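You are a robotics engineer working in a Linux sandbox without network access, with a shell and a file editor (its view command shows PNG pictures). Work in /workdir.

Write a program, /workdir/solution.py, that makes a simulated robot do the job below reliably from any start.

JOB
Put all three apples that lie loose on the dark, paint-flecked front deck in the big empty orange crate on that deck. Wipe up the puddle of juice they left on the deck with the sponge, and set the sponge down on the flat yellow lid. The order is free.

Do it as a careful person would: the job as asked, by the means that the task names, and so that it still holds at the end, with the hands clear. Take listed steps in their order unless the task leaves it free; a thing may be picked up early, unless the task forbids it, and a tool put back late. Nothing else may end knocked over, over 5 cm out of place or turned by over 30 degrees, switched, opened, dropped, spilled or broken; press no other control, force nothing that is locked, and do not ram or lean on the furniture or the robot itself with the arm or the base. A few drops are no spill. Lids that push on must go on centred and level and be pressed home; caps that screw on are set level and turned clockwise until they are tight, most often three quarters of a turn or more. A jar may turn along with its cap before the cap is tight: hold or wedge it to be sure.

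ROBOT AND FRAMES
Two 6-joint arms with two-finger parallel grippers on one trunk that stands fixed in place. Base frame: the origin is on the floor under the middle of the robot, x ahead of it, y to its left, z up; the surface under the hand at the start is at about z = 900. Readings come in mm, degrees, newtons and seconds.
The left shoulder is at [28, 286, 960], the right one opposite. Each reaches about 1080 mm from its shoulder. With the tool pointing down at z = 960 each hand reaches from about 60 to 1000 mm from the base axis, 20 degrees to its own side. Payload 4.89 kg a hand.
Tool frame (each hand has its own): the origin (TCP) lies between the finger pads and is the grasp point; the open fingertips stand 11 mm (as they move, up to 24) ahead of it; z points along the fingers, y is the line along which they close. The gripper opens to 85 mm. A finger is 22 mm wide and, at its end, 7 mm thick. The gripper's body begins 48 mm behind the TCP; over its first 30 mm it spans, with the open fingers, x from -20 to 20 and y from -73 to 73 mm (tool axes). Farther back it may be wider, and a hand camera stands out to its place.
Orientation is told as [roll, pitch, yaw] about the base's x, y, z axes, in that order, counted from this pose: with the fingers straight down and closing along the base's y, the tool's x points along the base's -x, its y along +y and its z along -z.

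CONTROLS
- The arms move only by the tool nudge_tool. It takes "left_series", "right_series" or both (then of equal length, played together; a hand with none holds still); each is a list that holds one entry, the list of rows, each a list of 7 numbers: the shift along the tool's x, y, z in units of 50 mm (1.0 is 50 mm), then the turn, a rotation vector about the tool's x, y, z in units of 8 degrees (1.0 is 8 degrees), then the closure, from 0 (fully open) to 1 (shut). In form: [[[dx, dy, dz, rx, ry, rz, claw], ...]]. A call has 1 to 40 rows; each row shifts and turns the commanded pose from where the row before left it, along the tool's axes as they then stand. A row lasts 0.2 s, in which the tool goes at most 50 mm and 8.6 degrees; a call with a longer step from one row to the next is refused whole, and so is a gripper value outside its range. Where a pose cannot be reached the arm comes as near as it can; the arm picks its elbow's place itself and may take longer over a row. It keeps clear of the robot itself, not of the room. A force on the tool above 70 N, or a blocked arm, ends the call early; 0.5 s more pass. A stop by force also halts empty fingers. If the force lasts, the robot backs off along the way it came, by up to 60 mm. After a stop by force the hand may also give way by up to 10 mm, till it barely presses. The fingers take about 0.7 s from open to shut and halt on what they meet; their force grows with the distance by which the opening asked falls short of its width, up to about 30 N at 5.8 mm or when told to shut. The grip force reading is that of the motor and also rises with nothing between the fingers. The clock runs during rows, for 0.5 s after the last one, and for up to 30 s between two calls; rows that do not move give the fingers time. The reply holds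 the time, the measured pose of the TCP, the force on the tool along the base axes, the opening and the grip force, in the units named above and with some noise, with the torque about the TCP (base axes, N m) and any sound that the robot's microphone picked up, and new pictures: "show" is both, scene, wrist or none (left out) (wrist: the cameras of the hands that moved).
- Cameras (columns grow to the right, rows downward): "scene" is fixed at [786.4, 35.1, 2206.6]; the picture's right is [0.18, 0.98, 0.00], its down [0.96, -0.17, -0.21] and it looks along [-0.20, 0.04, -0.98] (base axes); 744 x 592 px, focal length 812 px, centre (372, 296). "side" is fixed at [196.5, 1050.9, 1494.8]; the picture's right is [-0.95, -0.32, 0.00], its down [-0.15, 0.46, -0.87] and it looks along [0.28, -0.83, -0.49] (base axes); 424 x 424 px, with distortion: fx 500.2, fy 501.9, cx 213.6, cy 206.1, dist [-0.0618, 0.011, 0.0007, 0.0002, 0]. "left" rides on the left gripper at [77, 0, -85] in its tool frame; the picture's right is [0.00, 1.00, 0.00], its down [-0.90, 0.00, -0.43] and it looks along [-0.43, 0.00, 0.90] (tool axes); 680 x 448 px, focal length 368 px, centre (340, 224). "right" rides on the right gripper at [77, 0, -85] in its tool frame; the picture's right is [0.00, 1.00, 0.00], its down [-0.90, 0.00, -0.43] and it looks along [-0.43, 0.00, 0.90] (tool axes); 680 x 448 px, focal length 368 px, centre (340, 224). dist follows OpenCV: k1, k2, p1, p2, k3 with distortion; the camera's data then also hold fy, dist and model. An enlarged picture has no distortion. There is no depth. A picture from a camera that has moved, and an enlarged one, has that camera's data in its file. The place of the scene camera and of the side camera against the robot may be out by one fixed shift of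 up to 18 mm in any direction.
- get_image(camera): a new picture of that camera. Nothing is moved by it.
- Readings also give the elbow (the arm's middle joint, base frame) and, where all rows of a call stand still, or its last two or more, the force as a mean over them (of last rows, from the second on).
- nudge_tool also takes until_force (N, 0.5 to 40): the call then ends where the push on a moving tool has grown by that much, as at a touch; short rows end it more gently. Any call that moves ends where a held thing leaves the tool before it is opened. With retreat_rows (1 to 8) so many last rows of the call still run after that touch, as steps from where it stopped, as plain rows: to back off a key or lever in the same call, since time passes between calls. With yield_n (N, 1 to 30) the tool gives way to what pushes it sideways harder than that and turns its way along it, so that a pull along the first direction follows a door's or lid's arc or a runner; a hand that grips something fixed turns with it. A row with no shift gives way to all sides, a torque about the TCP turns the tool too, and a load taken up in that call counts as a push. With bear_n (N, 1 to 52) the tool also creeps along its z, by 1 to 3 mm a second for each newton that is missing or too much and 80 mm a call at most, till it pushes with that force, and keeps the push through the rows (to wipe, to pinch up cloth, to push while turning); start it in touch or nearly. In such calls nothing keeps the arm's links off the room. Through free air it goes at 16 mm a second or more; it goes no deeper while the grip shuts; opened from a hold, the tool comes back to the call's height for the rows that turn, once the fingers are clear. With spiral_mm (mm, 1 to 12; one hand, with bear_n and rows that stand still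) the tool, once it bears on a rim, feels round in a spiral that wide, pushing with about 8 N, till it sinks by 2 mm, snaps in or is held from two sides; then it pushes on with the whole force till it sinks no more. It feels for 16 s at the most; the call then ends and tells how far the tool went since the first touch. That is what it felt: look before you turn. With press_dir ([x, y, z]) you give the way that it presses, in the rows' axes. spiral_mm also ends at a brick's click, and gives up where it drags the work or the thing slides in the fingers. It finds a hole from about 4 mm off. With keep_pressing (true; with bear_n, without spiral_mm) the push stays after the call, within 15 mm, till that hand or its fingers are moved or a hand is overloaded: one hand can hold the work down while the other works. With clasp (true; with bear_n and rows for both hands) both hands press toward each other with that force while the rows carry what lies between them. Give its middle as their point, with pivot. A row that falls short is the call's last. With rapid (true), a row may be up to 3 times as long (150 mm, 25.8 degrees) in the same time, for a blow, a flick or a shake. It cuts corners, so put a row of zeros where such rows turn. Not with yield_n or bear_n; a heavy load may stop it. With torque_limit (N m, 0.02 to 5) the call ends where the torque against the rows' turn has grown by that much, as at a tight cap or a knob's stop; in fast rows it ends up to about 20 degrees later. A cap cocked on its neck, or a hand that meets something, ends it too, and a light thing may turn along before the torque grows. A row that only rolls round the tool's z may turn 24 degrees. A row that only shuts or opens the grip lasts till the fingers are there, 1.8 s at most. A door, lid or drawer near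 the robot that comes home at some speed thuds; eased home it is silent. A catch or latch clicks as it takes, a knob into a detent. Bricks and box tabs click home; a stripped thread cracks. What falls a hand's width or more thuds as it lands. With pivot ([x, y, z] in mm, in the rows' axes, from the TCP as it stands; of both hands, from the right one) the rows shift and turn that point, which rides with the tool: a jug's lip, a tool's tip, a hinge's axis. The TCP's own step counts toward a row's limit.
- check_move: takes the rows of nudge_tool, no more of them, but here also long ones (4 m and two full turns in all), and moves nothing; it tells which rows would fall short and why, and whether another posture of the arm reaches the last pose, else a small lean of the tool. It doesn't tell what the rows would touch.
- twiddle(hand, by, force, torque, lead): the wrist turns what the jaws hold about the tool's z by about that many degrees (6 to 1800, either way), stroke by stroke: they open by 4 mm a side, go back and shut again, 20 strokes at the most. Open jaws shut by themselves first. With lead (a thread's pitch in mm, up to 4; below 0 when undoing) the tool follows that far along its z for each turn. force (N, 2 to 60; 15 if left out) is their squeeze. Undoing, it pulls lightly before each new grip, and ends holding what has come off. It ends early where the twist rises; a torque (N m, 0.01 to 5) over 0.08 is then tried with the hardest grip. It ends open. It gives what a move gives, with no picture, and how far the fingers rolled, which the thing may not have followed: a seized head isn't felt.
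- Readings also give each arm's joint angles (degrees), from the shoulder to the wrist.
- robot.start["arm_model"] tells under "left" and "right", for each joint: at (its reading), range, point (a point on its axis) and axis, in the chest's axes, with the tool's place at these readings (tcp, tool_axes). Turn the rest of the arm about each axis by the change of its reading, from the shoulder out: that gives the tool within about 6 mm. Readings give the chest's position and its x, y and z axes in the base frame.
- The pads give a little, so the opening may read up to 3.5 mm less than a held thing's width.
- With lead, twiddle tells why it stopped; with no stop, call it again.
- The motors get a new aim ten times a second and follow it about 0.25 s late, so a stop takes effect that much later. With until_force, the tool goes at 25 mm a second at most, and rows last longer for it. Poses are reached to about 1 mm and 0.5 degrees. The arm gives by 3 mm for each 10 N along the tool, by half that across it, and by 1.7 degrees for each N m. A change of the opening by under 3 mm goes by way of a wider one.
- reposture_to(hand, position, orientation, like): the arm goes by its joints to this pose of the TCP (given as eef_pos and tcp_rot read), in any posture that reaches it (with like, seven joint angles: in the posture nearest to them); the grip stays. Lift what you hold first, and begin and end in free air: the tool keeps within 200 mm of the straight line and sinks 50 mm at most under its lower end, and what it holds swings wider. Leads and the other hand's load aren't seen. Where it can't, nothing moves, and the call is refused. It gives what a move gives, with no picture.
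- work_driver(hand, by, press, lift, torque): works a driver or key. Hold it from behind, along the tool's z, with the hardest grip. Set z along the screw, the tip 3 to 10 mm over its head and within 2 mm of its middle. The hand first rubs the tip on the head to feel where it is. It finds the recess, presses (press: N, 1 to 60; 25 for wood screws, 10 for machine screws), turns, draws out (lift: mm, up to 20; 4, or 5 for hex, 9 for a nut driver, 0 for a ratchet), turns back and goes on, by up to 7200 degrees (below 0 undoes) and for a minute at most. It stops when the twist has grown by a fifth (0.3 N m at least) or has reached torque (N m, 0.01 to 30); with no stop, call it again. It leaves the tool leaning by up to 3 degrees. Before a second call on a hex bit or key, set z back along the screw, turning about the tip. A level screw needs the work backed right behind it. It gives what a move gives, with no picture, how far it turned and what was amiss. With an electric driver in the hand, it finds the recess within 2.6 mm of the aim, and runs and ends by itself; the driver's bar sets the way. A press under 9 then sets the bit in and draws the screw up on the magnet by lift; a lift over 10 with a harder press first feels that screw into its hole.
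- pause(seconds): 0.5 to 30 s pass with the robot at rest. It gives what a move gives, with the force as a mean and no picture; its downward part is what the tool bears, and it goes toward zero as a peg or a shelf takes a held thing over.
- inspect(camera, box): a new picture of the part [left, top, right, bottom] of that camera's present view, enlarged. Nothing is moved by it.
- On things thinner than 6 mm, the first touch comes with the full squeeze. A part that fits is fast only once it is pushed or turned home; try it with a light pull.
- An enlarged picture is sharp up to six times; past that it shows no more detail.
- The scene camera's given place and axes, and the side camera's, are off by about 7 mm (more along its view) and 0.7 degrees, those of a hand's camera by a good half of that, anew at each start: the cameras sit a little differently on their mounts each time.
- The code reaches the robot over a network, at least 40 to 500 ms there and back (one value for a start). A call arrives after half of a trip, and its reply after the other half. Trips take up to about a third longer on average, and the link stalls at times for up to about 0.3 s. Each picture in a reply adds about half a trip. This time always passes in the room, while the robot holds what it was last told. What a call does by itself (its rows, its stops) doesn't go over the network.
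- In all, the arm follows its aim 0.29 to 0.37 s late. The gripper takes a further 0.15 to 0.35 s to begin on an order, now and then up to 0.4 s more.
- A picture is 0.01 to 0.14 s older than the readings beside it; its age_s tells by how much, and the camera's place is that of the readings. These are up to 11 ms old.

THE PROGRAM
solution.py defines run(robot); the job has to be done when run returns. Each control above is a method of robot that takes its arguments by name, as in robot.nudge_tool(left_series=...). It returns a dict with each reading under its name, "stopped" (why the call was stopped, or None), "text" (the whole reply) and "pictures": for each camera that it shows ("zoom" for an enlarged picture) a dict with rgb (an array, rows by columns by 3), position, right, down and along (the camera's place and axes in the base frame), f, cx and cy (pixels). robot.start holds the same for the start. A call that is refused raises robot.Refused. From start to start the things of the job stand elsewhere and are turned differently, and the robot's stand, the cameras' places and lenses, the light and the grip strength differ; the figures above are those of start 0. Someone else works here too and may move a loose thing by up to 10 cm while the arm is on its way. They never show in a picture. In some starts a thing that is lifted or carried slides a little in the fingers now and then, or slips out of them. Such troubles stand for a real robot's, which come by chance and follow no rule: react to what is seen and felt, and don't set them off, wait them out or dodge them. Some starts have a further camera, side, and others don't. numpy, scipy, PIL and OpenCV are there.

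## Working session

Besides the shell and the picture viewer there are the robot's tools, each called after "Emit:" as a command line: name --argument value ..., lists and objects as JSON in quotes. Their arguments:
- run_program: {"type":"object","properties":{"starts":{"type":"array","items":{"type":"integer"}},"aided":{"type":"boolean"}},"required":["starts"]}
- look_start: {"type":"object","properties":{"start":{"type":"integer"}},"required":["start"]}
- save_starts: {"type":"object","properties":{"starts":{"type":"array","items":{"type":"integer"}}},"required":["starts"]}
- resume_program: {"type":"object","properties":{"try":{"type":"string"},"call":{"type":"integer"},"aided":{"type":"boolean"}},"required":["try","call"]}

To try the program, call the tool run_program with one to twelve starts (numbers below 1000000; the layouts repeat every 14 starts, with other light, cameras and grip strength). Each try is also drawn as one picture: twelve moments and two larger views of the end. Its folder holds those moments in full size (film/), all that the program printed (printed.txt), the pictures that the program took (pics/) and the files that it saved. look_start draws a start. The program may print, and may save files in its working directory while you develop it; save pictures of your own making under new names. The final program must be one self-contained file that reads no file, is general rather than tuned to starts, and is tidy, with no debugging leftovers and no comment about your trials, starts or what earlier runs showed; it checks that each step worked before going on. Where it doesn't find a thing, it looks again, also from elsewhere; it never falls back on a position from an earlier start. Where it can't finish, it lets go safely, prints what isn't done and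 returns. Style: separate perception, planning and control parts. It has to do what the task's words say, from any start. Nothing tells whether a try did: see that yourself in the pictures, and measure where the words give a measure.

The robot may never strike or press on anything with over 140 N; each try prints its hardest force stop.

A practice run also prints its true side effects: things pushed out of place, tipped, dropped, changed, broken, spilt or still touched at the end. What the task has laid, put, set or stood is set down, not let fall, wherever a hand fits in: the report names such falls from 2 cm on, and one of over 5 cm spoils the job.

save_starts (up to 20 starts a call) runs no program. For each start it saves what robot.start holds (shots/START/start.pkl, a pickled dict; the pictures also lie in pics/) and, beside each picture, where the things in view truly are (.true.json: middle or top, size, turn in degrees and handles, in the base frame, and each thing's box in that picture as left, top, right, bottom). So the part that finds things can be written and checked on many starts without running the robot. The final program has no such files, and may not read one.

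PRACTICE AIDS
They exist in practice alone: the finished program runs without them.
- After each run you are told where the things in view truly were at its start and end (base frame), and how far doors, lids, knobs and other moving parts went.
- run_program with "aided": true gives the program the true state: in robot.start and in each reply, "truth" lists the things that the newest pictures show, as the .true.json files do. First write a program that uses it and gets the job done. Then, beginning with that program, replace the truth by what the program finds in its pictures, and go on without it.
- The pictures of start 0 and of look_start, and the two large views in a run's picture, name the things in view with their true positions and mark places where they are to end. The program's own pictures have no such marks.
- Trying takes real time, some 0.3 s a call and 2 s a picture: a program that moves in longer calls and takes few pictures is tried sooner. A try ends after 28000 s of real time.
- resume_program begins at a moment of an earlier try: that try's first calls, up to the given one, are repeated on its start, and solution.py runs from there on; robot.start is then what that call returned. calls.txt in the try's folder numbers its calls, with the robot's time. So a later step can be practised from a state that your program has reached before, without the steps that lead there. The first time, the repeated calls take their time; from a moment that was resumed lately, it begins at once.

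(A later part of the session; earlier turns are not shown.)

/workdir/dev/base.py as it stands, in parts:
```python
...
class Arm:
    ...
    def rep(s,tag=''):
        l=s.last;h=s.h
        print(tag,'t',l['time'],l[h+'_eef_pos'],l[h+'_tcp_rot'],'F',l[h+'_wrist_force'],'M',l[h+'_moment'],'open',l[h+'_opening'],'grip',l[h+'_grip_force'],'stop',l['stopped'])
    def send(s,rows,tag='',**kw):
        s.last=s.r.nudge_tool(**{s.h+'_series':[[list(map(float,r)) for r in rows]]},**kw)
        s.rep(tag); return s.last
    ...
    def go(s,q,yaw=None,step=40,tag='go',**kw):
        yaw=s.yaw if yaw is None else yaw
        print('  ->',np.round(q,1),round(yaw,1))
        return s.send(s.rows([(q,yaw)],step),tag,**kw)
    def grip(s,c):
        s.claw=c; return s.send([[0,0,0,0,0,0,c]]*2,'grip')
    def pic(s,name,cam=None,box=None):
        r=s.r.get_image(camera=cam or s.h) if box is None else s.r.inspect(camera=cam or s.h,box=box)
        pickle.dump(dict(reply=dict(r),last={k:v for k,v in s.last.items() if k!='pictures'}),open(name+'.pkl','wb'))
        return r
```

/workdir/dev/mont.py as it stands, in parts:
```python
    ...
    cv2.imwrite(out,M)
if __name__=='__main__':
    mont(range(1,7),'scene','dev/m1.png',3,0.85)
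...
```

Emit:
run_program --starts '[0]' --aided true

```text
start 0: the program ran to its end; ended at 107 s after 76 calls; force stops 0; side effects: sponge is still touched; sponge was laid on the spill, not wiped over it; picture: runs/002_start0/film.png
truly, at the start (base frame, mm): apple middle [450.0, -1.0, 938.0], turned 90.0 degrees; crate middle [594.0, 402.0, 950.0], turned -171.0 degrees; apple middle [566.0, 27.0, 936.0], turned -166.0 degrees; apple middle [693.0, 15.0, 936.0], turned 175.0 degrees; sponge middle [568.0, -265.0, 916.0]; crate lid middle [820.0, -237.0, 907.0], turned 78.0 degrees
truly, at the end (base frame, mm): apple middle [483.0, 402.0, 945.0], turned 91.0 degrees; crate middle [594.0, 402.0, 950.0], turned -171.0 degrees; apple middle [594.0, 402.0, 943.0], turned -91.0 degrees; apple middle [704.0, 404.0, 943.0], turned 89.0 degrees; sponge middle [567.0, -265.0, 964.0]; crate lid middle [820.0, -237.0, 907.0], turned 78.0 degrees
 74.7 grip 29.0 stop None
  -> [ 693.   15. 1065.] 85.0
go t 74.6 [692.5, 15.5, 1063.9] [-0.1, 0.0, 85.2] F [0.0, 0.2, -2.8] M [0.02, -0.01, -0.02] open 74.7 grip 28.3 stop None
pause t 75.7 [692.6, 15.4, 1063.8] [-0.2, 0.0, 85.2] F [-0.6, -0.1, -2.0] M [-0.02, 0.01, -0.01] open 74.7 grip 28.7 stop None
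  -> [ 704.  402. 1065.] 0
go t 78.9 [706.9, 401.7, 1064.6] [0.1, -0.1, -0.1] F [-0.2, -0.2, -1.6] M [0.0, -0.03, -0.04] open 74.3 grip 28.5 stop None
  -> [704. 402. 970.] 0
go t 80.2 [702.6, 401.3, 971.2] [0.1, 0.1, -0.1] F [-0.3, 0.2, -2.7] M [0.01, 0.0, -0.04] open 74.3 grip 29.3 stop None
  -> [704. 402. 930.] 0
go t 82.7 [703.9, 403.2, 945.4] [0.1, 0.2, -0.1] F [-0.1, 0.0, -1.5] M [0.02, -0.01, 0.0] open 74.3 grip 29.5 stop stopped in row 9 (left hand): the force on the tool changed by as much as was asked; the commanded pose now lies on the row's line, as far along as the tool got
pause t 83.7 [704.0, 403.2, 945.6] [0.1, 0.2, -0.1] F [0.2, 0.1, -1.8] M [0.0, 0.02, 0.01] open 74.3 grip 29.5 stop None
grip t 85.5 [704.0, 403.2, 945.6] [0.1, 0.2, -0.1] F [0.4, 0.8, -1.1] M [-0.03, 0.02, -0.01] open 85.1 grip 0.2 stop None
  -> [ 704.  402. 1065.] 0
go t 87.2 [703.5, 403.0, 1064.6] [-0.5, -0.2, -0.1] F [-0.3, 0.7, 0.4] M [-0.02, 0.01, -0.04] open 85.1 grip 0.1 stop None
  -> [ 400  350 1250] 0
go t 89.9 [400.7, 348.3, 1248.9] [0.1, 0.0, -0.1] F [0.0, 0.6, 0.0] M [0.03, -0.02, 0.01] open 85.1 grip 0.0 stop None
  -> [ 568. -265. 1050.] 86
go t 93.0 [567.9, -264.0, 1051.1] [-0.2, 0.1, 86.0] F [-0.3, 1.5, -0.2] M [0.03, 0.0, 0.0] open 85.1 grip 0.1 stop None
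  -> [ 568. -265.  925.] 86
go t 95.3 [567.0, -265.5, 924.7] [0.3, 0.0, 86.0] F [0.7, -0.2, 0.6] M [0.01, -0.01, 0.02] open 85.1 grip 0.0 stop None
grip t 97.1 [567.0, -265.5, 924.8] [0.3, 0.0, 86.0] F [0.3, -0.6, 0.1] M [-0.04, -0.02, -0.02] open 64.3 grip 0.5 stop None
grip t 98.6 [567.1, -265.6, 925.1] [0.2, 0.0, 86.0] F [0.4, -0.1, 1.6] M [0.01, 0.01, 0.0] open 57.8 grip 4.4 stop None
grip t 100.9 [567.4, -265.2, 926.0] [0.1, 0.0, 86.0] F [-0.4, -0.1, 3.7] M [0.03, 0.01, -0.02] open 48.0 grip 7.5 stop None
grip t 102.5 [567.4, -265.2, 925.6] [0.1, 0.0, 86.0] F [0.5, 0.2, 5.3] M [-0.03, -0.05, -0.01] open 49.7 grip 7.2 stop None
grip t 104.7 [567.5, -265.0, 926.3] [0.1, 0.0, 86.0] F [0.1, -0.1, 3.8] M [-0.02, -0.04, -0.03] open 43.9 grip 8.3 stop None
  -> [ 568. -265.  980.] 86
go t 106.8 [566.9, -265.7, 978.3] [-0.1, 0.0, 86.0] F [-0.5, 0.2, -0.4] M [0.0, -0.02, -0.05] open 44.0 grip 6.8 stop None
```

```bash
cd /workdir; ls runs/002_start0 runs/002_start0/pics; head -c 7000 runs/002_start0/printed.txt
```

```text
runs/002_start0:
at0.pkl
at1.pkl
at2.pkl
cal0.pkl
cal1.pkl
cal2.pkl
cal3.pkl
calls.txt
film
film.png
pics
pre0.pkl
pre1.pkl
pre2.pkl
printed.txt
put0.pkl
put1.pkl
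put2.pkl
scene1.pkl
solution.py
sp0.pkl
sp1.pkl
sp2.pkl
sp3.pkl
sp3c.pkl
sp3s.pkl
up0.pkl
up1.pkl
up2.pkl
zoom.pkl

runs/002_start0/pics:
000_left.json
000_left.png
000_right.json
000_right.png
000_scene.json
000_scene.png
000_side.json
000_side.png
002_left.json
002_left.png
004_left.json
004_left.png
007_left.json
007_left.png
009_left.json
009_left.png
010_zoom.json
010_zoom.png
015_left.json
015_left.png
017_left.json
017_left.png
022_left.json
022_left.png
031_left.json
031_left.png
036_left.json
036_left.png
038_left.json
038_left.png
043_left.json
043_left.png
052_left.json
052_left.png
057_left.json
057_left.png
060_left.json
060_left.png
065_left.json
065_left.png
073_left.json
073_left.png
076_scene.json
076_scene.png
078_right.json
078_right.png
081_right.json
081_right.png
088_right.json
088_right.png
091_right.json
091_right.png
092_side.json
092_side.png
093_scene.json
093_scene.png
[{'name': 'apple', 'centre': [450.0, -1.0, 938.0], 'size': [78.0, 84.0, 76.0], 'yaw': 90.0, 'tilt': 0, 'foot_top_z': [900.0, 976.0]}, {'name': 'crate', 'centre': [594.0, 402.0, 950.0], 'size': [490.0, 345.0, 100.0], 'yaw': -171.0, 'tilt': 0, 'foot_top_z': [900.0, 1000.0]}, {'name': 'apple', 'centre': [566.0, 27.0, 936.0], 'size': [76.0, 78.0, 74.0], 'yaw': -166.0, 'tilt': 4, 'foot_top_z': [896.0, 976.0]}, {'name': 'apple', 'centre': [693.0, 15.0, 936.0], 'size': [77.0, 82.0, 74.0], 'yaw': 175.0, 'tilt': 4, 'foot_top_z': [895.0, 976.0]}, {'name': 'sponge', 'centre': [568.0, -265.0, 916.0], 'corners': [[535.0, -307.0, 903.0], [594.0, -312.0, 917.0], [601.0, -223.0, 929.0], [542.0, -218.0, 917.0]], 'top_z': 932.0}, {'name': 'crate lid', 'centre': [820.0, -237.0, 907.0], 'size': [352.0, 252.0, 14.0], 'yaw': 78.0, 'tilt': 0, 'foot_top_z': [900.0, 914.0]}]
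  -> [ 5.485e+02 -1.000e+00  1.130e+03] 0
go t 2.2 [548.0, -2.7, 1129.6] [0.1, 0.1, 0.0] F [-1.0, -0.7, -0.6] M [-0.01, 0.0, 0.0] open 85.5 grip 0.1 stop None
  -> [ 523.2   35.2 1130. ] 70
go t 4.9 [524.1, 36.5, 1129.4] [-0.2, 0.1, 70.0] F [0.1, -0.5, 0.0] M [0.0, 0.0, -0.03] open 85.5 grip 0.0 stop None
  -> [ 523.2  -37.2 1130. ] -70
go t 9.4 [522.1, -36.5, 1129.6] [0.0, 0.2, -70.0] F [0.5, 1.2, 0.3] M [-0.02, 0.01, 0.04] open 85.5 grip 0.2 stop None
  -> [ 4.885e+02 -1.000e+00  1.030e+03] 0
go t 12.1 [488.8, -1.8, 1030.4] [0.1, 0.1, -0.1] F [0.0, -0.7, 0.3] M [0.02, 0.04, -0.02] open 85.5 grip 0.2 stop None
dict_keys(['stopped', 'text', 'taken', 'truth', 'pictures']) taken
{'position': array([ 411.7,   -2. , 1114.3]), 'right': array([2.3e-03, 1.0e+00, 4.0e-04]), 'down': array([ 0.9042, -0.0022,  0.427 ]), 'along': array([ 4.270e-01, -6.000e-04, -9.042e-01]), 'f': 588.6, 'cx': 340.0, 'cy': 198.4, 'age_s': 0.127} (448, 680, 3)
  -> [ 4.50e+02 -1.00e+00  1.06e+03] 0.0
go t 13.5 [450.1, -1.0, 1059.7] [0.0, -0.1, 0.3] F [0.4, 0.0, -0.6] M [0.02, 0.01, 0.02] open 85.5 grip 0.0 stop None
  -> [450.  -1. 995.] 0.0
go t 14.7 [449.5, -2.5, 995.1] [0.0, 0.0, -0.2] F [0.3, -0.7, -0.6] M [-0.03, -0.02, 0.01] open 85.5 grip 0.1 stop None
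  -> [450.  -1. 995.] 0.0
go t 15.6 [449.9, -0.5, 994.5] [-0.1, -0.1, -0.2] F [-1.0, -0.2, 0.3] M [-0.01, 0.03, 0.01] open 85.5 grip 0.1 stop None
  -> [450.  -1. 940.] 0.0
go t 18.7 [450.3, 0.9, 940.1] [0.0, 0.0, 0.3] F [-0.6, -0.3, -0.4] M [-0.03, 0.04, -0.03] open 85.5 grip 0.0 stop None
time: 18.7
left_eef_pos: [450.3, 0.9, 940.1]
left_tcp_rot: [0.0, 0.0, 0.3]
left_wrist_force: [-0.6, -0.3, -0.4]
left_moment: [-0.03, 0.04, -0.03]
left_opening: 85.5
left_grip_force: 0.0
left_joint angles: [33.5, 15.4, 0.0, 103.2, 118.6, 90.0, 33.8]
left_elbow: [150.5, 352.4, 1369.5]
right_eef_pos: [512.9, -282.0, 1229.5]
right_tcp_rot: [0.0, 0.0, 0.0]
right_wrist_force: [0.1, -0.1, -0.1]
right_moment: [-0.03, -0.04, 0.0]
right_opening: 85.1
right_grip_force: 0.1
right_joint angles: [0.5, -3.8, 0.0, 80.9, 77.1, 90.0, 0.5]
right_elbow: [32.4, -414.7, 1385.5]
left joints allow a turn about the tool's z of: [200.0, -140.0]
chest position: [0.0, -0.1, 959.9]
chest axes: [[1.0, 0.0, 0.0], [0.0, 1.0, 0.0], [0.0, 0.0, 1.0]]
grip t 21.1 [450.5, 0.9, 940.7] [0.0, 0.0, 0.3] F [-0.7, -0.3, 2.7] M [0.04, 0.03, 0.01] open 76.1 grip 29.3 stop None
  -> [ 4.500e+02 -1.000e+00  1.065e+03] 0.0
go t 22.8 [450.0, -1.3, 1067.1] [-0.1, 0.1, -0.1] F [-0.4, -0.4, -2.7] M [-0.03, -0.02, 0.0] open 76.1 grip 28.7 stop None
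pause t 23.9 [450.1, -1.3, 1066.9] [-0.1, 0.1, -0.1] F [0.1, -0.1, -3.4] M [-0.01, 0.0, -0.02] open 76.1 grip 28.9 stop None
  -> [ 484.  402. 1065.] 0
go t 27.0 [484.2, 401.8, 1062.8] [-0.1, 0.1, -0.1] F [-0.3, 0.8, -3.1] M [0.01, -0.03, 0.03] open 76.1 grip 28.8 stop None
  -> [484. 402. 970.] 0
go t 28.4 [484.6, 400.8, 972.1] [0.2, -0.2, -0.1] F [0.0, 0.1, -2.4] M [-0.01, -0.02, -0.01] open 76.1 grip 29.2 stop None
  -> [484. 402. 930.] 0
go t 30.6 [484.2, 402.7, 947.8] [0.2, -0.2, -0.1] F [-0.3, -0.6, -0.8] M [0.0, 0.02, -0.02] open 76.1 grip 29.1 stop stopped in row 8 (left hand): the force on the tool changed by as much as was asked; the commanded pose now lies on the row's line, as far along as the tool got
pause t 31.7 [484.2, 402.7, 948.0] [0.2, -0.2, -0.1] F [-1.2, 0.6, -2.2] M [0.04, -0.01, -0.01] open 76.1 grip 28.6 stop None
grip t 33.2 [484.2, 402.2, 947.8] [-0.3, -0.1, -0.1] F [-0.8, -0.3, 0.0] M [0.04, -0.02, 0.01] open 85.3 grip 0.1 stop None
  -> [ 484.  402. 1065.] 0
go t 35.0 [484.4, 402.7, 1064.3] [0.3, 0.3, 0.4] F [0.0, -0.5, -0.1] M [-0.02, 0.0, -0.01] open 85.3 grip 0.1 stop None
  -> [ 566.   27. 1060.] -76.0
go t 38.0 [564.3, 25.0, 1061.4] [0.0, 0.1, -76.2] F [1.5, -0.4, 0.0] M [0.0, 0.01, 0.02] open 85.3 grip 0.0 stop None
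  -> [566.  27. 995.] -76.0
go t 39.1 [565.3, 28.9, 995.1] [0.0, 0.0, -76.1] F [-0.5, 0.0, -0.2] M [-0.01, 0.01, 0.0] open 85.3 grip 0.1 stop None
  -> [566.  27. 995.] -76.0
go t 40.1 [566.3, 26.6, 994.9] [0.0, 0.0, -76.1] F [0.0, 0.0, 0.0] M [0.01, -0.02, -0.03] open 85.3 grip 0.0 stop None
  -> [566.  27. 938.] -76.0
go t 43.3 [566.6, 26.1, 938.1] [0.0, 0.0, -76.1] F [0.6, -0.4, 0.3] M [0.01, 0.03, 0.02] open 85.3 grip 0.1 stop None
time: 43.3
left_eef_pos: [566.6, 26.1, 938.1]
left_tcp_rot: [0.0, 0.0, -76.1]
left_wrist_force: [0.6, -0.4, 0.3]
left_moment: [0.01, 0.03, 0.02]
left_opening: 85.3
left_grip_force: 0.1
left_joint angles: [25.8, 24.1, 0.0, 91.3, 115.4, 90.0, -50.3]
left_elbow: [214.5, 336.6, 1348.3]
right_eef_pos: [512.9, -282.0, 1229.5]
right_tcp_rot: [0.0, 0.0, 0.0]
right_wrist_force: [0.1, -0.4, 0.4]
right_moment: [0.01, -0.02, 0.02]
right_opening: 85.1
right_grip_force: 0.0
right_joint angles: [0.5, -3.8, 0.0, 80.9, 77.1, 90.0, 0.5]
right_elbow: [32.4, -414.7, 1385.5]
left joints allow a turn about the tool's z of: [120.0, -220.0]
chest position: [0.0, -0.1, 959.9]
chest axes: [[1.0, 0.0, 0.0], [0.0, 1.0, 0.0], [0.0, 0.0, 1.0]]
grip t 45.6 [566.5, 26.1, 938.5] [-0.1, 0.0, -75.8] F [0.4, 0.6, 0.0] M [-0.01, -0.04, 0.02] open 74.3 grip 28.9 stop None
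  -> [ 566.   27. 1065.] -76.0
go t 47.6 [564.9, 27.6, 1064.5] [0.3, -0.2, -75.8] F [0.5, -0.5, -1.0] M [0.01, 0.01, 0.03] open 74.3 grip 28.8 stop None
pause t 48.7 [564.9, 27.7, 1064.4] [0.3, -0.2, -75.8] F [0.0, -0.3, -2.5] M [0.01, 0.01, 0.0] open 74.3 grip 29.2 stop None
  -> [ 594.  402. 1065.] 0
go t 51.6 [595.7, 404.2, 1064.5] [-0.3, 0.0, -0.1] F [-0.7, 0.2, -1.6] M [-0.01, -0.01, 0.03] open 74.3 grip 28.8 stop None
  -> [594. 402. 970.] 0
go t 53.0 [592.8, 399.5, 970.0] [0.2, 0.0, -0.1] F [0.3, -0.7, -2.8] M [0.01, 0.0, 0.0] open 74.3 grip 28.8 stop None
  -> [594. 402. 930.] 0
go t 55.4 [594.1, 402.1, 945.5] [0.2, 0.1, -0.1] F [0.0, 0.0, -2.0] M [-0.02, 0.01, -0.01] open 74.3 grip 28.8 stop stopped in row 9 (left hand): the force on the tool changed by as much as was asked; the commanded pose now lies on the row's line, as far along as the tool got
pause t 56.5 [594.3, 402.1, 945.8] [0.2, 0.1, -0.1] F [0.4, 0.4, -3.3] M [0.02, -0.02, -0.05] open 74.3 grip 29.3 stop None
grip t 58.1 [594.2, 402.1, 945.8]
```

View /workdir/runs/002_start0/film.png

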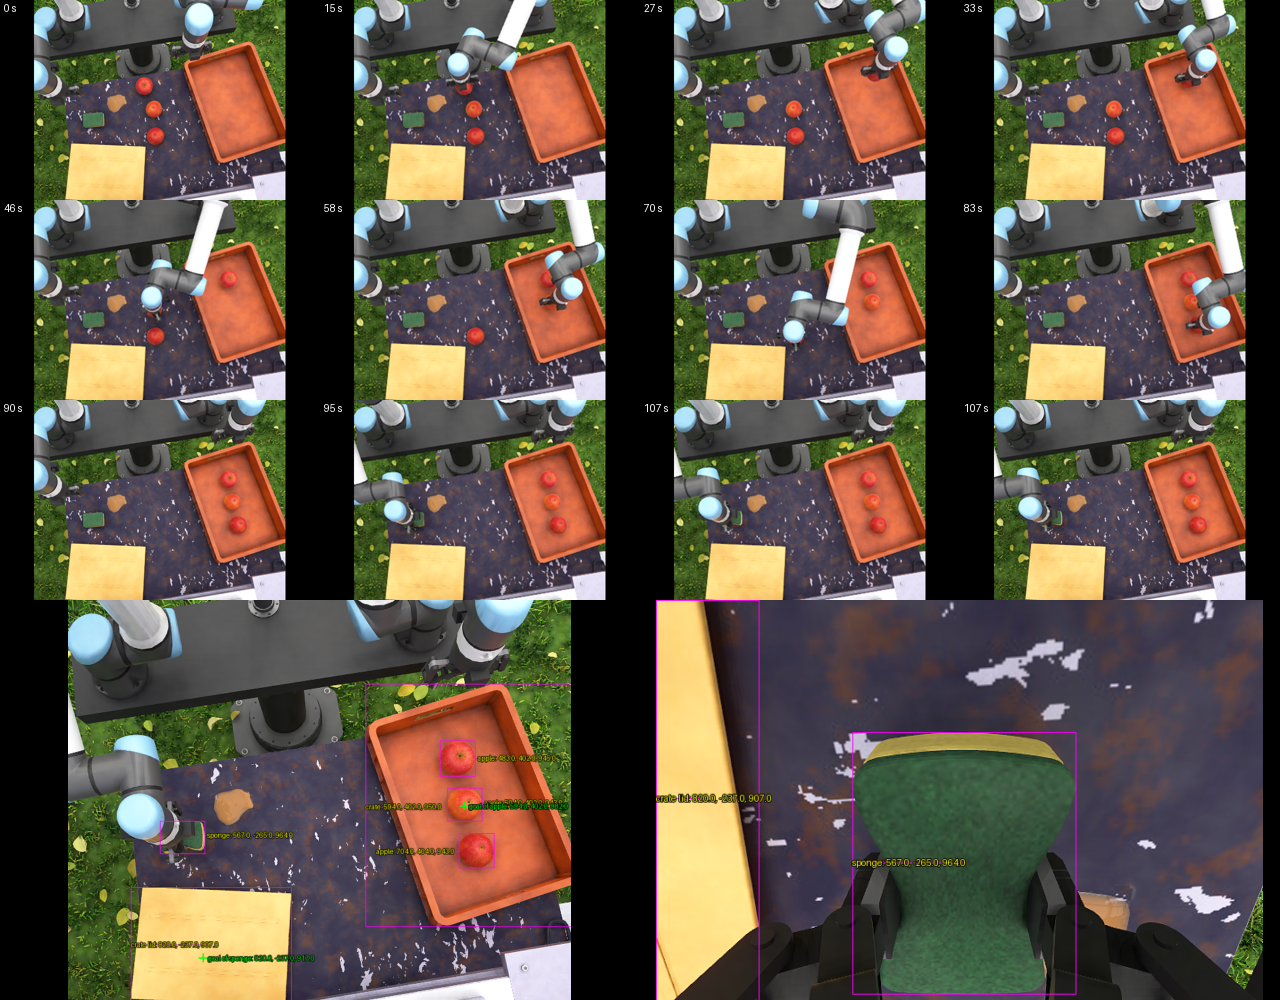

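```bash
cd /workdir; cat > dev/tile.py <<'E'
import sys,cv2,numpy as np,os
def tile(ims,out,cols=3,scale=1.0,names=None):
    ims=[cv2.resize(i,None,fx=scale,fy=scale,interpolation=cv2.INTER_AREA) if scale!=1 else i.copy() for i in ims]
    if names:
        for i,n in zip(ims,names): cv2.putText(i,str(n),(5,18),0,0.6,(255,255,0),2)
    h=max(i.shape[0] for i in ims);w=max(i.shape[1] for i in ims)
    rows=(len(ims)+cols-1)//cols
    M=np.zeros((rows*h,cols*w,3),np.uint8)
    for k,i in enumerate(ims):
        M[k//cols*h:k//cols*h+i.shape[0],k%cols*w:k%cols*w+i.shape[1]]=i
    cv2.imwrite(out,M)
if __name__=='__main__':
    out,cols,scale=sys.argv[1],int(sys.argv[2]),float(sys.argv[3])
    tile([cv2.imread(f) for f in sys.argv[4:]],out,cols,scale,[os.path.basename(f)[:-4] for f in sys.argv[4:]])
E
cd runs/002_start0/pics; python3 ../../../dev/tile.py /workdir/dev/t.png 3 0.8 002_left.png 004_left.png 009_left.png 015_left.png 017_left.png 022_left.png 036_left.png 057_left.png 073_left.png 078_right.png 081_right.png 092_side.png; cat ../calls.txt | head -30
```

```text
1 2.2 s nudge_tool
2 2.3 s get_image
3 4.9 s nudge_tool
4 5.0 s get_image
5 9.4 s nudge_tool
6 9.5 s get_image
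7 12.1 s nudge_tool
8 12.2 s get_image
9 12.3 s inspect
10 13.5 s nudge_tool
11 14.7 s nudge_tool
12 15.6 s nudge_tool
13 15.7 s get_image
14 18.7 s nudge_tool
15 18.8 s get_image
16 21.1 s nudge_tool
17 22.8 s nudge_tool
18 23.9 s pause
19 24.0 s get_image
20 27.0 s nudge_tool
21 28.4 s nudge_tool
22 30.6 s nudge_tool
23 31.7 s pause
24 33.2 s nudge_tool
25 35.0 s nudge_tool
26 35.2 s get_image
27 38.0 s nudge_tool
28 39.1 s nudge_tool
29 40.1 s nudge_tool
30 40.2 s get_image
```

View /workdir/dev/t.png

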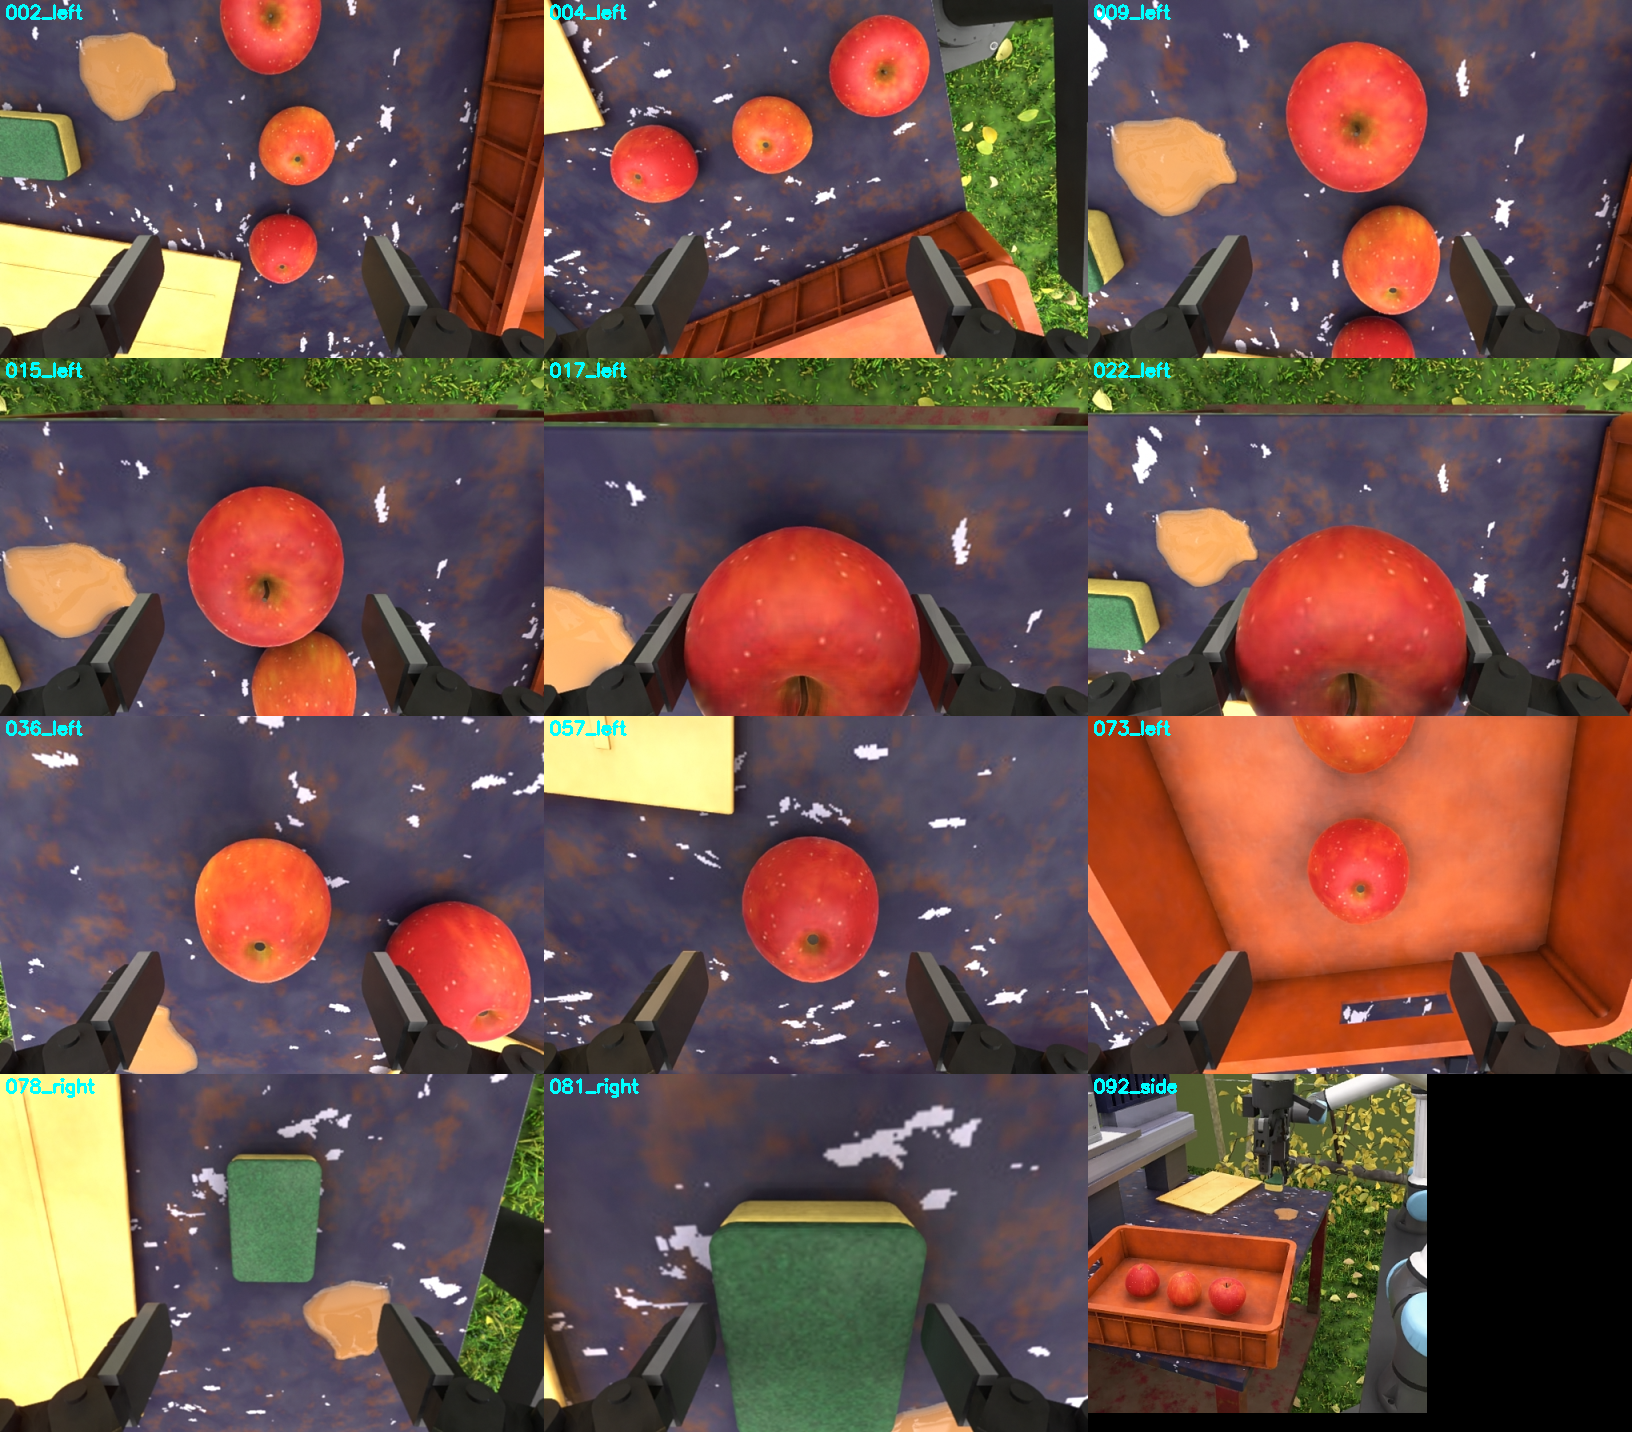

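```bash
cd /workdir; tail -18 runs/002_start0/calls.txt; python3 - <<'E'
import pickle,numpy as np,cv2
d=pickle.load(open('runs/002_start0/cal0.pkl','rb'))
p=d['reply']['pictures']['left']
hsv=cv2.cvtColor(p['rgb'],cv2.COLOR_RGB2HSV)
m=((hsv[...,0]>9)&(hsv[...,0]<20)&(hsv[...,2]>150)&(hsv[...,1]>60)).astype(np.uint8)
n,lab,st,ce=cv2.connectedComponentsWithStats(m)
k=lab[90,160]; v,u=np.nonzero(lab==k)
D=p['along']+np.outer((u-p['cx'])/p['f'],p['right'])+np.outer((v-p['cy'])/p['f'],p['down'])
P=p['position']+D*((900-p['position'][2])/D[:,2])[:,None]
print(P.min(0),P.max(0),P.mean(0), p['rgb'][90,160])
E
```

```text
59 87.2 s nudge_tool
60 87.3 s get_image
61 89.9 s nudge_tool
62 90.0 s get_image
63 93.0 s nudge_tool
64 93.1 s get_image
65 95.3 s nudge_tool
66 95.5 s get_image
67 97.1 s nudge_tool
68 98.6 s nudge_tool
69 100.9 s nudge_tool
70 102.5 s nudge_tool
71 104.7 s nudge_tool
72 104.8 s get_image
73 106.8 s nudge_tool
74 106.9 s get_image
75 107.1 s get_image
76 107.2 s get_image
[ 464.79316272 -195.65636184  900.        ] [ 548.71278793 -101.98126674  900.        ] [ 501.26279616 -151.77588516  900.        ] [225 156  88]
```

```bash
cd /workdir; cat > dev/e2.py <<'E'
def run(robot):
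    R=Arm(robot,'right')
    c=np.array([568,-265,916.]);yaw=86
    R.go([c[0],c[1],933],yaw,step=20)
    R.grip(0.55)
    R.go([c[0],c[1],970],yaw,step=20)
    R.pic('a0'); print(R.last.get('truth'))
    R.pic('a0s','side',[130,60,250,180])
    yaw=0
    R.go([503,-235,970],yaw)
    R.go([503,-235,945],yaw)
    for z in (938,934,932,930,928,926,924):
        R.go([503,-235,z],yaw,step=5)
        R.last=robot.pause(seconds=0.5);R.rep('pause')
        if R.last['right_wrist_force'][2]>8: break
    R.pic('a1s','side',[130,60,250,180])
    R.go([503,-70,z],yaw,step=12)
    R.pic('a2s','side',[130,60,250,180])
    R.pic('a2')
    R.go([503,-70,1000],yaw,step=20)
    R.go([580,-150,1060],yaw)
    R.pic('a3')
    R.pic('a3c','scene',[170,230,370,390])
E
cat dev/base.py dev/e2.py > solution.py
```

```text
(no output)
```

Emit:
resume_program --try "runs/002_start0" --call 63 --aided true

```text
start 0: the program ran to its end; ended at 117 s after 23 calls; force stops 0; side effects: sponge is still touched; picture: runs/003_start0/film.png
truly, at the start (base frame, mm): apple middle [450.0, -1.0, 938.0], turned 90.0 degrees; crate middle [594.0, 402.0, 950.0], turned -171.0 degrees; apple middle [566.0, 27.0, 936.0], turned -166.0 degrees; apple middle [693.0, 15.0, 936.0], turned 175.0 degrees; sponge middle [568.0, -265.0, 916.0]; crate lid middle [820.0, -237.0, 907.0], turned 78.0 degrees
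truly, at the end (base frame, mm): apple middle [483.0, 402.0, 945.0], turned 91.0 degrees; crate middle [594.0, 402.0, 950.0], turned -171.0 degrees; apple middle [594.0, 401.0, 943.0], turned -91.0 degrees; apple middle [704.0, 404.0, 943.0], turned 89.0 degrees; sponge middle [580.0, -150.0, 1036.0]; crate lid middle [820.0, -237.0, 907.0], turned 78.0 degrees
, 402.0, 950.0], 'size': [490.0, 345.0, 100.0], 'yaw': -171.0, 'tilt': 0, 'foot_top_z': [900.0, 1000.0]}, {'name': 'apple', 'centre': [594.0, 401.0, 943.0], 'size': [76.0, 78.0, 74.0], 'yaw': -91.0, 'tilt': 4, 'foot_top_z': [903.0, 982.0]}, {'name': 'apple', 'centre': [704.0, 404.0, 943.0], 'size': [77.0, 82.0, 74.0], 'yaw': 89.0, 'tilt': 4, 'foot_top_z': [902.0, 983.0]}, {'name': 'sponge', 'centre': [568.0, -265.0, 944.0], 'corners': [[533.0, -304.0, 932.0], [596.0, -310.0, 931.0], [603.0, -225.0, 931.0], [540.0, -220.0, 932.0]], 'top_z': 963.0}, {'name': 'crate lid', 'centre': [820.0, -237.0, 907.0], 'size': [352.0, 252.0, 14.0], 'yaw': 78.0, 'tilt': 0, 'foot_top_z': [900.0, 914.0]}]
  -> [ 503 -235  970] 0
go t 100.3 [503.7, -235.3, 970.0] [-0.1, -0.3, 0.3] F [0.6, 0.1, 0.3] M [-0.01, 0.01, 0.01] open 39.6 grip 6.6 stop None
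  -> [ 503 -235  945] 0
go t 101.3 [503.7, -235.1, 943.9] [0.0, 0.2, -0.2] F [0.3, 0.4, 0.1] M [0.0, -0.03, 0.02] open 39.6 grip 6.6 stop None
  -> [ 503 -235  938] 0
go t 102.5 [502.8, -235.0, 940.0] [0.0, 0.2, -0.2] F [0.6, 0.3, 1.1] M [0.0, -0.03, -0.02] open 39.9 grip 7.5 stop None
pause t 103.5 [502.9, -235.0, 939.7] [0.0, 0.2, -0.2] F [1.2, -0.6, 2.1] M [-0.02, 0.02, -0.03] open 39.9 grip 7.5 stop None
  -> [ 503 -235  934] 0
go t 104.7 [502.2, -235.0, 934.8] [-0.1, -0.4, 0.3] F [0.5, -0.7, 5.1] M [0.03, 0.01, 0.0] open 40.3 grip 8.4 stop None
pause t 105.8 [502.2, -235.0, 934.6] [-0.1, -0.4, 0.3] F [0.0, 0.3, 4.6] M [-0.03, -0.03, 0.02] open 40.3 grip 8.9 stop None
  -> [ 503 -235  932] 0
go t 106.7 [503.3, -235.1, 932.7] [-0.1, 0.1, -0.2] F [-1.3, -0.3, 6.8] M [-0.04, 0.0, 0.01] open 40.3 grip 9.1 stop None
pause t 107.8 [503.0, -235.0, 932.7] [-0.1, 0.0, -0.2] F [-0.8, -0.5, 6.3] M [-0.03, 0.04, 0.01] open 40.3 grip 8.9 stop None
  -> [ 503 -235  930] 0
go t 108.8 [503.1, -235.3, 930.9] [0.4, -0.2, 0.3] F [-0.3, 0.1, 8.3] M [0.01, 0.02, -0.01] open 40.7 grip 10.0 stop None
pause t 109.9 [503.2, -235.5, 930.8] [0.4, -0.2, 0.3] F [-0.7, -0.3, 8.3] M [0.01, 0.01, 0.01] open 40.7 grip 9.6 stop None
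  -> [503 -70 930] 0
go t 113.6 [502.5, -70.3, 929.8] [-0.6, 0.0, -0.3] F [0.6, -4.1, 7.4] M [-0.13, 0.02, -0.01] open 40.4 grip 10.0 stop None
  -> [ 503  -70 1000] 0
go t 115.6 [502.5, -71.4, 995.5] [0.4, 0.3, 0.2] F [0.1, -1.3, -0.1] M [-0.02, -0.03, -0.01] open 39.6 grip 6.8 stop None
  -> [ 580 -150 1060] 0
go t 117.2 [579.7, -149.9, 1060.1] [0.0, 0.0, -0.2] F [-0.5, 1.1, -0.5] M [0.01, 0.02, -0.01] open 39.6 grip 6.7 stop None
```

```bash
cd /workdir; head -c 900 runs/003_start0/printed.txt; cd runs/003_start0/pics; ls *.png; python3 ../../../dev/tile.py /workdir/dev/t.png 3 0.8 $(ls *.png | grep -v '^000')
```

```text
  -> [ 568. -265.  933.] 86
go t 92.4 [567.1, -265.5, 931.3] [-0.2, 0.1, 86.3] F [0.0, -0.2, -0.5] M [0.02, 0.0, 0.03] open 85.1 grip 0.1 stop None
grip t 95.0 [568.0, -265.2, 934.3] [-0.3, 0.0, 86.3] F [0.1, 0.7, 4.8] M [0.0, -0.04, -0.04] open 39.6 grip 8.3 stop None
  -> [ 568. -265.  970.] 86
go t 97.1 [568.2, -265.2, 967.7] [0.3, -0.1, 85.7] F [-0.5, 1.0, 0.6] M [-0.02, 0.0, -0.01] open 39.6 grip 7.1 stop None
[{'name': 'apple', 'centre': [483.0, 402.0, 945.0], 'size': [78.0, 84.0, 76.0], 'yaw': 91.0, 'tilt': 0, 'foot_top_z': [907.0, 983.0]}, {'name': 'crate', 'centre': [594.0, 402.0, 950.0], 'size': [490.0, 345.0, 100.0], 'yaw': -171.0, 'tilt': 0, 'foot_top_z': [900.0, 1000.0]}, {'name': 'apple', 'centre': [594.0, 401.0, 943.0], 'size': [76.0, 78.0, 74.0], 'yaw': -91.0, 'tilt': 4, 'foot_top_z': [903.0, 982.0]}, {'name': 'apple', 'centre': [704.0, 404.0, 943.0], 'size': [77.0, 82.0,083_right.png
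084_zoom.png
097_zoom.png
099_zoom.png
100_right.png
104_right.png
105_zoom.png
```

View /workdir/dev/t.png

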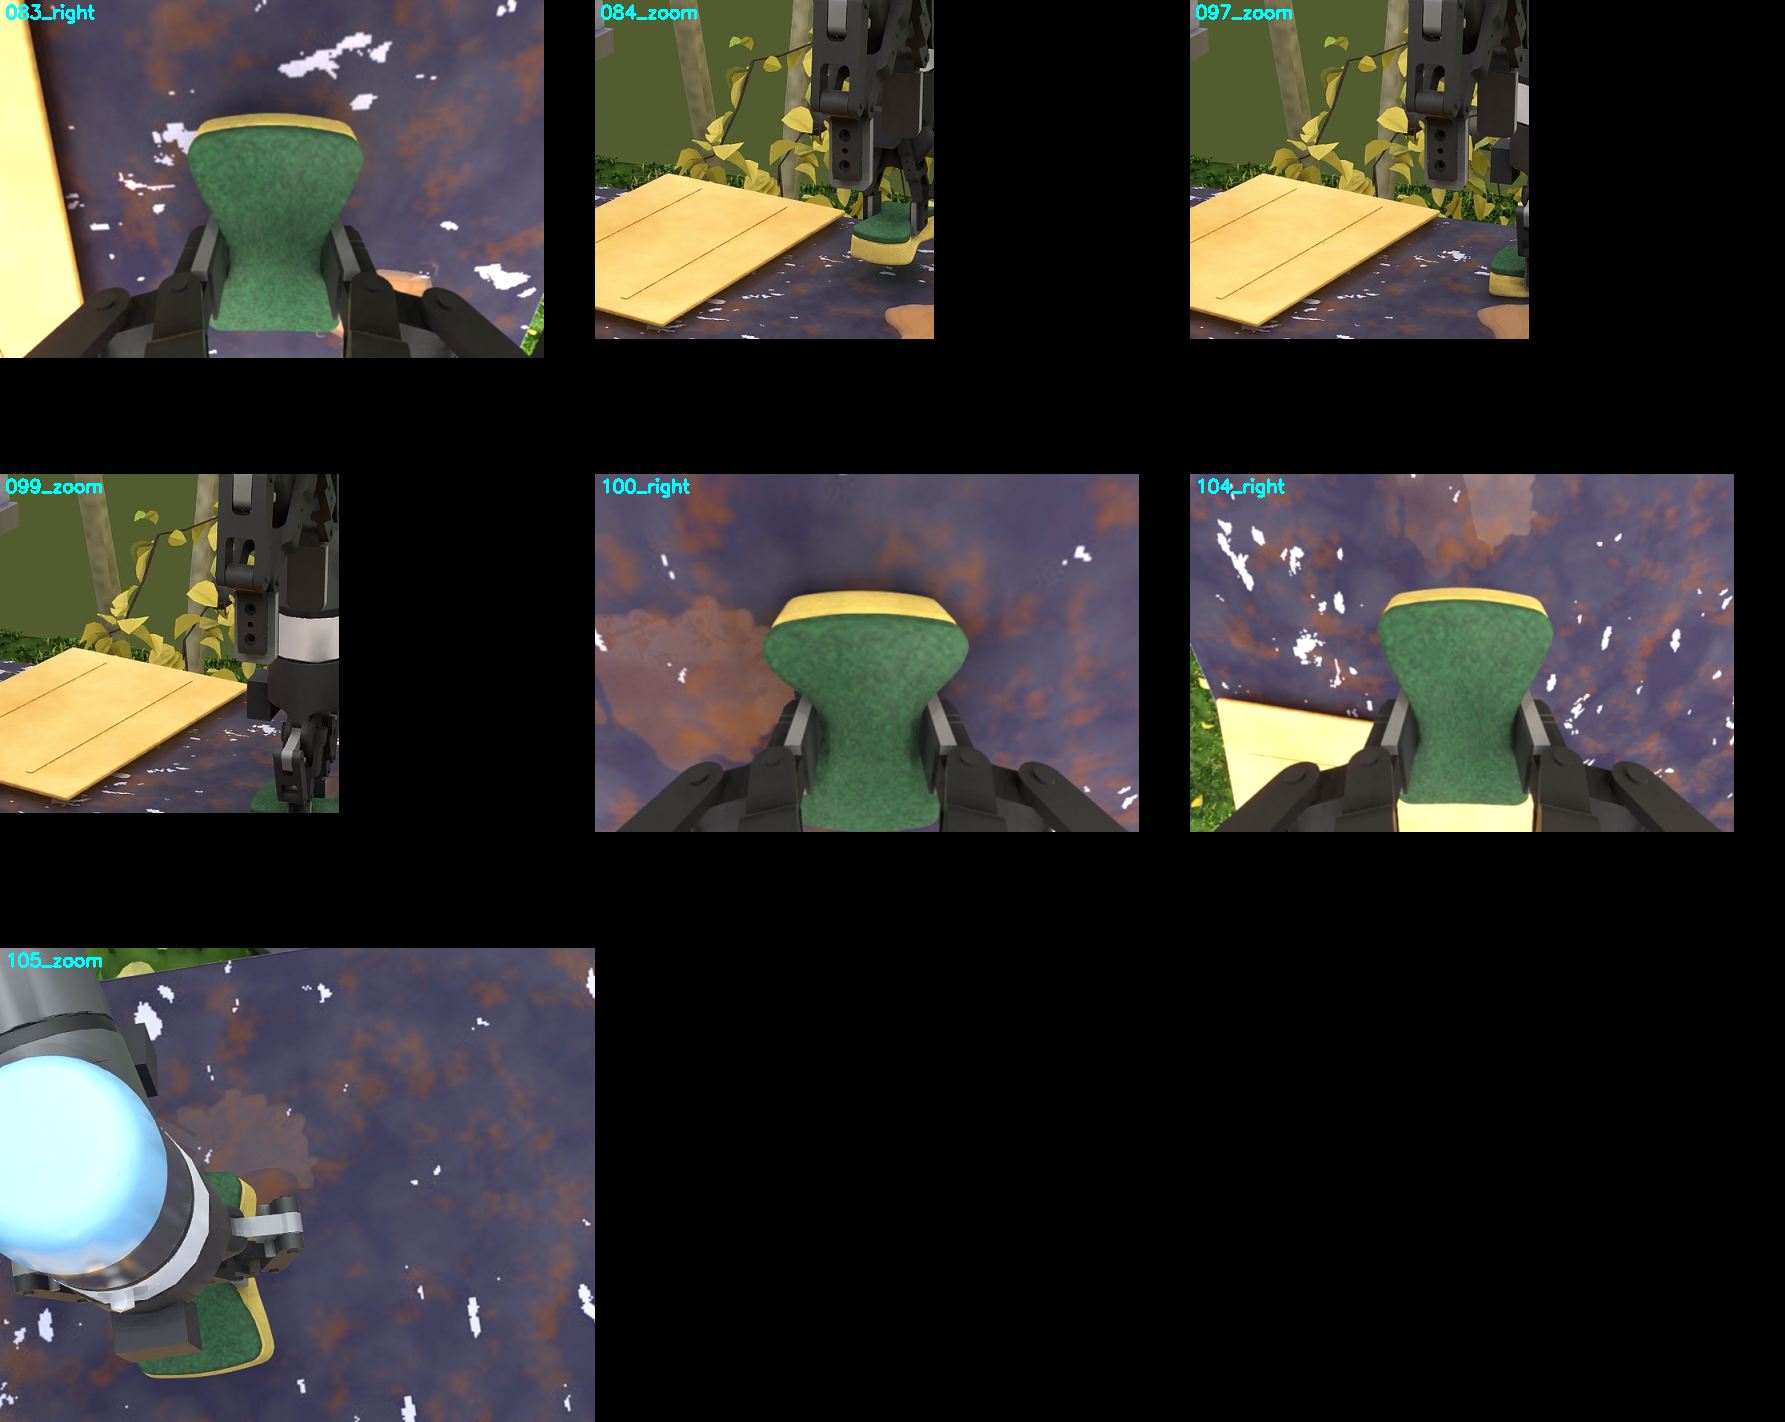

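```bash
cd /workdir; tail -5 runs/003_start0/calls.txt; cat > dev/e3.py <<'E'
def run(robot):
    R=Arm(robot,'right');R.claw=0.55
    def look(n):
        R.go([520,-290,1060],0)
        R.pic(f'w{n}')
        R.pic(f'c{n}','scene',[185,255,310,355])
    look(0)
    for n in range(1,5):
        R.go([503,-235,945],0)
        R.send(R.rows([([503,-235,930],0),([503,-70,930],0),([503,-70,970],0)],12))
        look(n)
E
cat dev/base.py dev/e3.py > solution.py
```

```text
82 113.8 s get_image
83 115.6 s nudge_tool
84 117.2 s nudge_tool
85 117.2 s get_image
86 117.4 s inspect
```

Emit:
resume_program --try "runs/003_start0" --call 84 --aided true

```text
start 0: the program ran to its end; ended at 154 s after 23 calls; force stops 0; side effects: sponge is still touched; picture: runs/004_start0/film.png
truly, at the start (base frame, mm): apple middle [450.0, -1.0, 938.0], turned 90.0 degrees; crate middle [594.0, 402.0, 950.0], turned -171.0 degrees; apple middle [566.0, 27.0, 936.0], turned -166.0 degrees; apple middle [693.0, 15.0, 936.0], turned 175.0 degrees; sponge middle [568.0, -265.0, 916.0]; crate lid middle [820.0, -237.0, 907.0], turned 78.0 degrees
truly, at the end (base frame, mm): apple middle [483.0, 402.0, 945.0], turned 91.0 degrees; crate middle [594.0, 402.0, 950.0], turned -171.0 degrees; apple middle [594.0, 401.0, 943.0], turned -91.0 degrees; apple middle [704.0, 404.0, 943.0], turned 89.0 degrees; sponge middle [523.0, -290.0, 1035.0]; crate lid middle [820.0, -237.0, 907.0], turned 78.0 degrees
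  -> [ 520 -290 1060] 0
go t 118.7 [520.4, -289.6, 1061.5] [0.0, 0.2, -0.1] F [-0.3, -0.4, 0.3] M [-0.01, 0.03, 0.02] open 39.4 grip 6.3 stop None
  -> [ 503 -235  945] 0
go t 120.7 [503.6, -235.0, 945.2] [0.0, -0.3, 0.0] F [-0.6, -0.5, -0.8] M [-0.04, 0.03, 0.02] open 39.4 grip 6.3 stop None
 t 125.5 [502.3, -68.8, 967.7] [0.1, 0.2, -0.1] F [0.7, -0.2, -0.2] M [0.01, -0.04, -0.01] open 39.4 grip 6.9 stop None
  -> [ 520 -290 1060] 0
go t 127.6 [522.1, -290.3, 1061.3] [0.1, 0.2, -0.1] F [-0.6, 0.4, 0.0] M [0.02, 0.0, 0.01] open 39.4 grip 6.5 stop None
  -> [ 503 -235  945] 0
go t 129.5 [504.5, -236.7, 944.1] [0.0, -0.3, 0.4] F [0.1, -0.8, 0.1] M [-0.01, -0.02, 0.01] open 39.4 grip 6.6 stop None
 t 134.2 [501.4, -68.7, 970.3] [-0.1, 0.1, -0.1] F [0.2, 0.3, 0.9] M [-0.01, -0.02, 0.01] open 39.4 grip 6.8 stop None
  -> [ 520 -290 1060] 0
go t 136.2 [520.7, -290.3, 1063.7] [-0.1, 0.0, -0.1] F [0.1, -0.3, -0.1] M [0.0, 0.0, -0.03] open 39.4 grip 6.0 stop None
  -> [ 503 -235  945] 0
go t 138.0 [502.6, -234.5, 942.4] [-0.1, 0.1, -0.1] F [0.1, 0.5, 0.5] M [0.0, 0.03, 0.01] open 39.4 grip 6.3 stop None
 t 142.8 [501.9, -69.2, 969.9] [0.2, 0.0, 0.3] F [0.0, -0.1, -0.4] M [0.01, -0.04, -0.01] open 39.4 grip 6.5 stop None
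  -> [ 520 -290 1060] 0
go t 144.8 [519.6, -288.5, 1058.5] [-0.1, -0.2, -0.2] F [0.0, -1.0, -0.6] M [0.0, 0.01, 0.0] open 39.4 grip 6.6 stop None
  -> [ 503 -235  945] 0
go t 146.6 [500.4, -238.1, 945.1] [0.2, -0.1, 0.3] F [0.7, 0.5, 0.0] M [0.0, 0.03, 0.02] open 39.4 grip 6.6 stop None
 t 151.3 [505.2, -68.5, 971.7] [-0.2, 0.0, -0.2] F [0.7, 0.3, -0.1] M [0.0, -0.01, -0.02] open 39.4 grip 7.5 stop None
  -> [ 520 -290 1060] 0
go t 153.3 [521.6, -290.1, 1059.1] [0.2, 0.0, -0.2] F [0.6, 0.8, -0.3] M [0.0, 0.0, 0.02] open 39.4 grip 6.8 stop None
```

```bash
cd /workdir; cd runs/004_start0/pics; ls *.png; python3 ../../../dev/tile.py /workdir/dev/t.png 4 0.65 $(ls *.png | grep -v '^000')
```

```text
106_right.png
107_zoom.png
113_right.png
114_zoom.png
119_right.png
120_zoom.png
125_right.png
126_zoom.png
131_right.png
132_zoom.png
```

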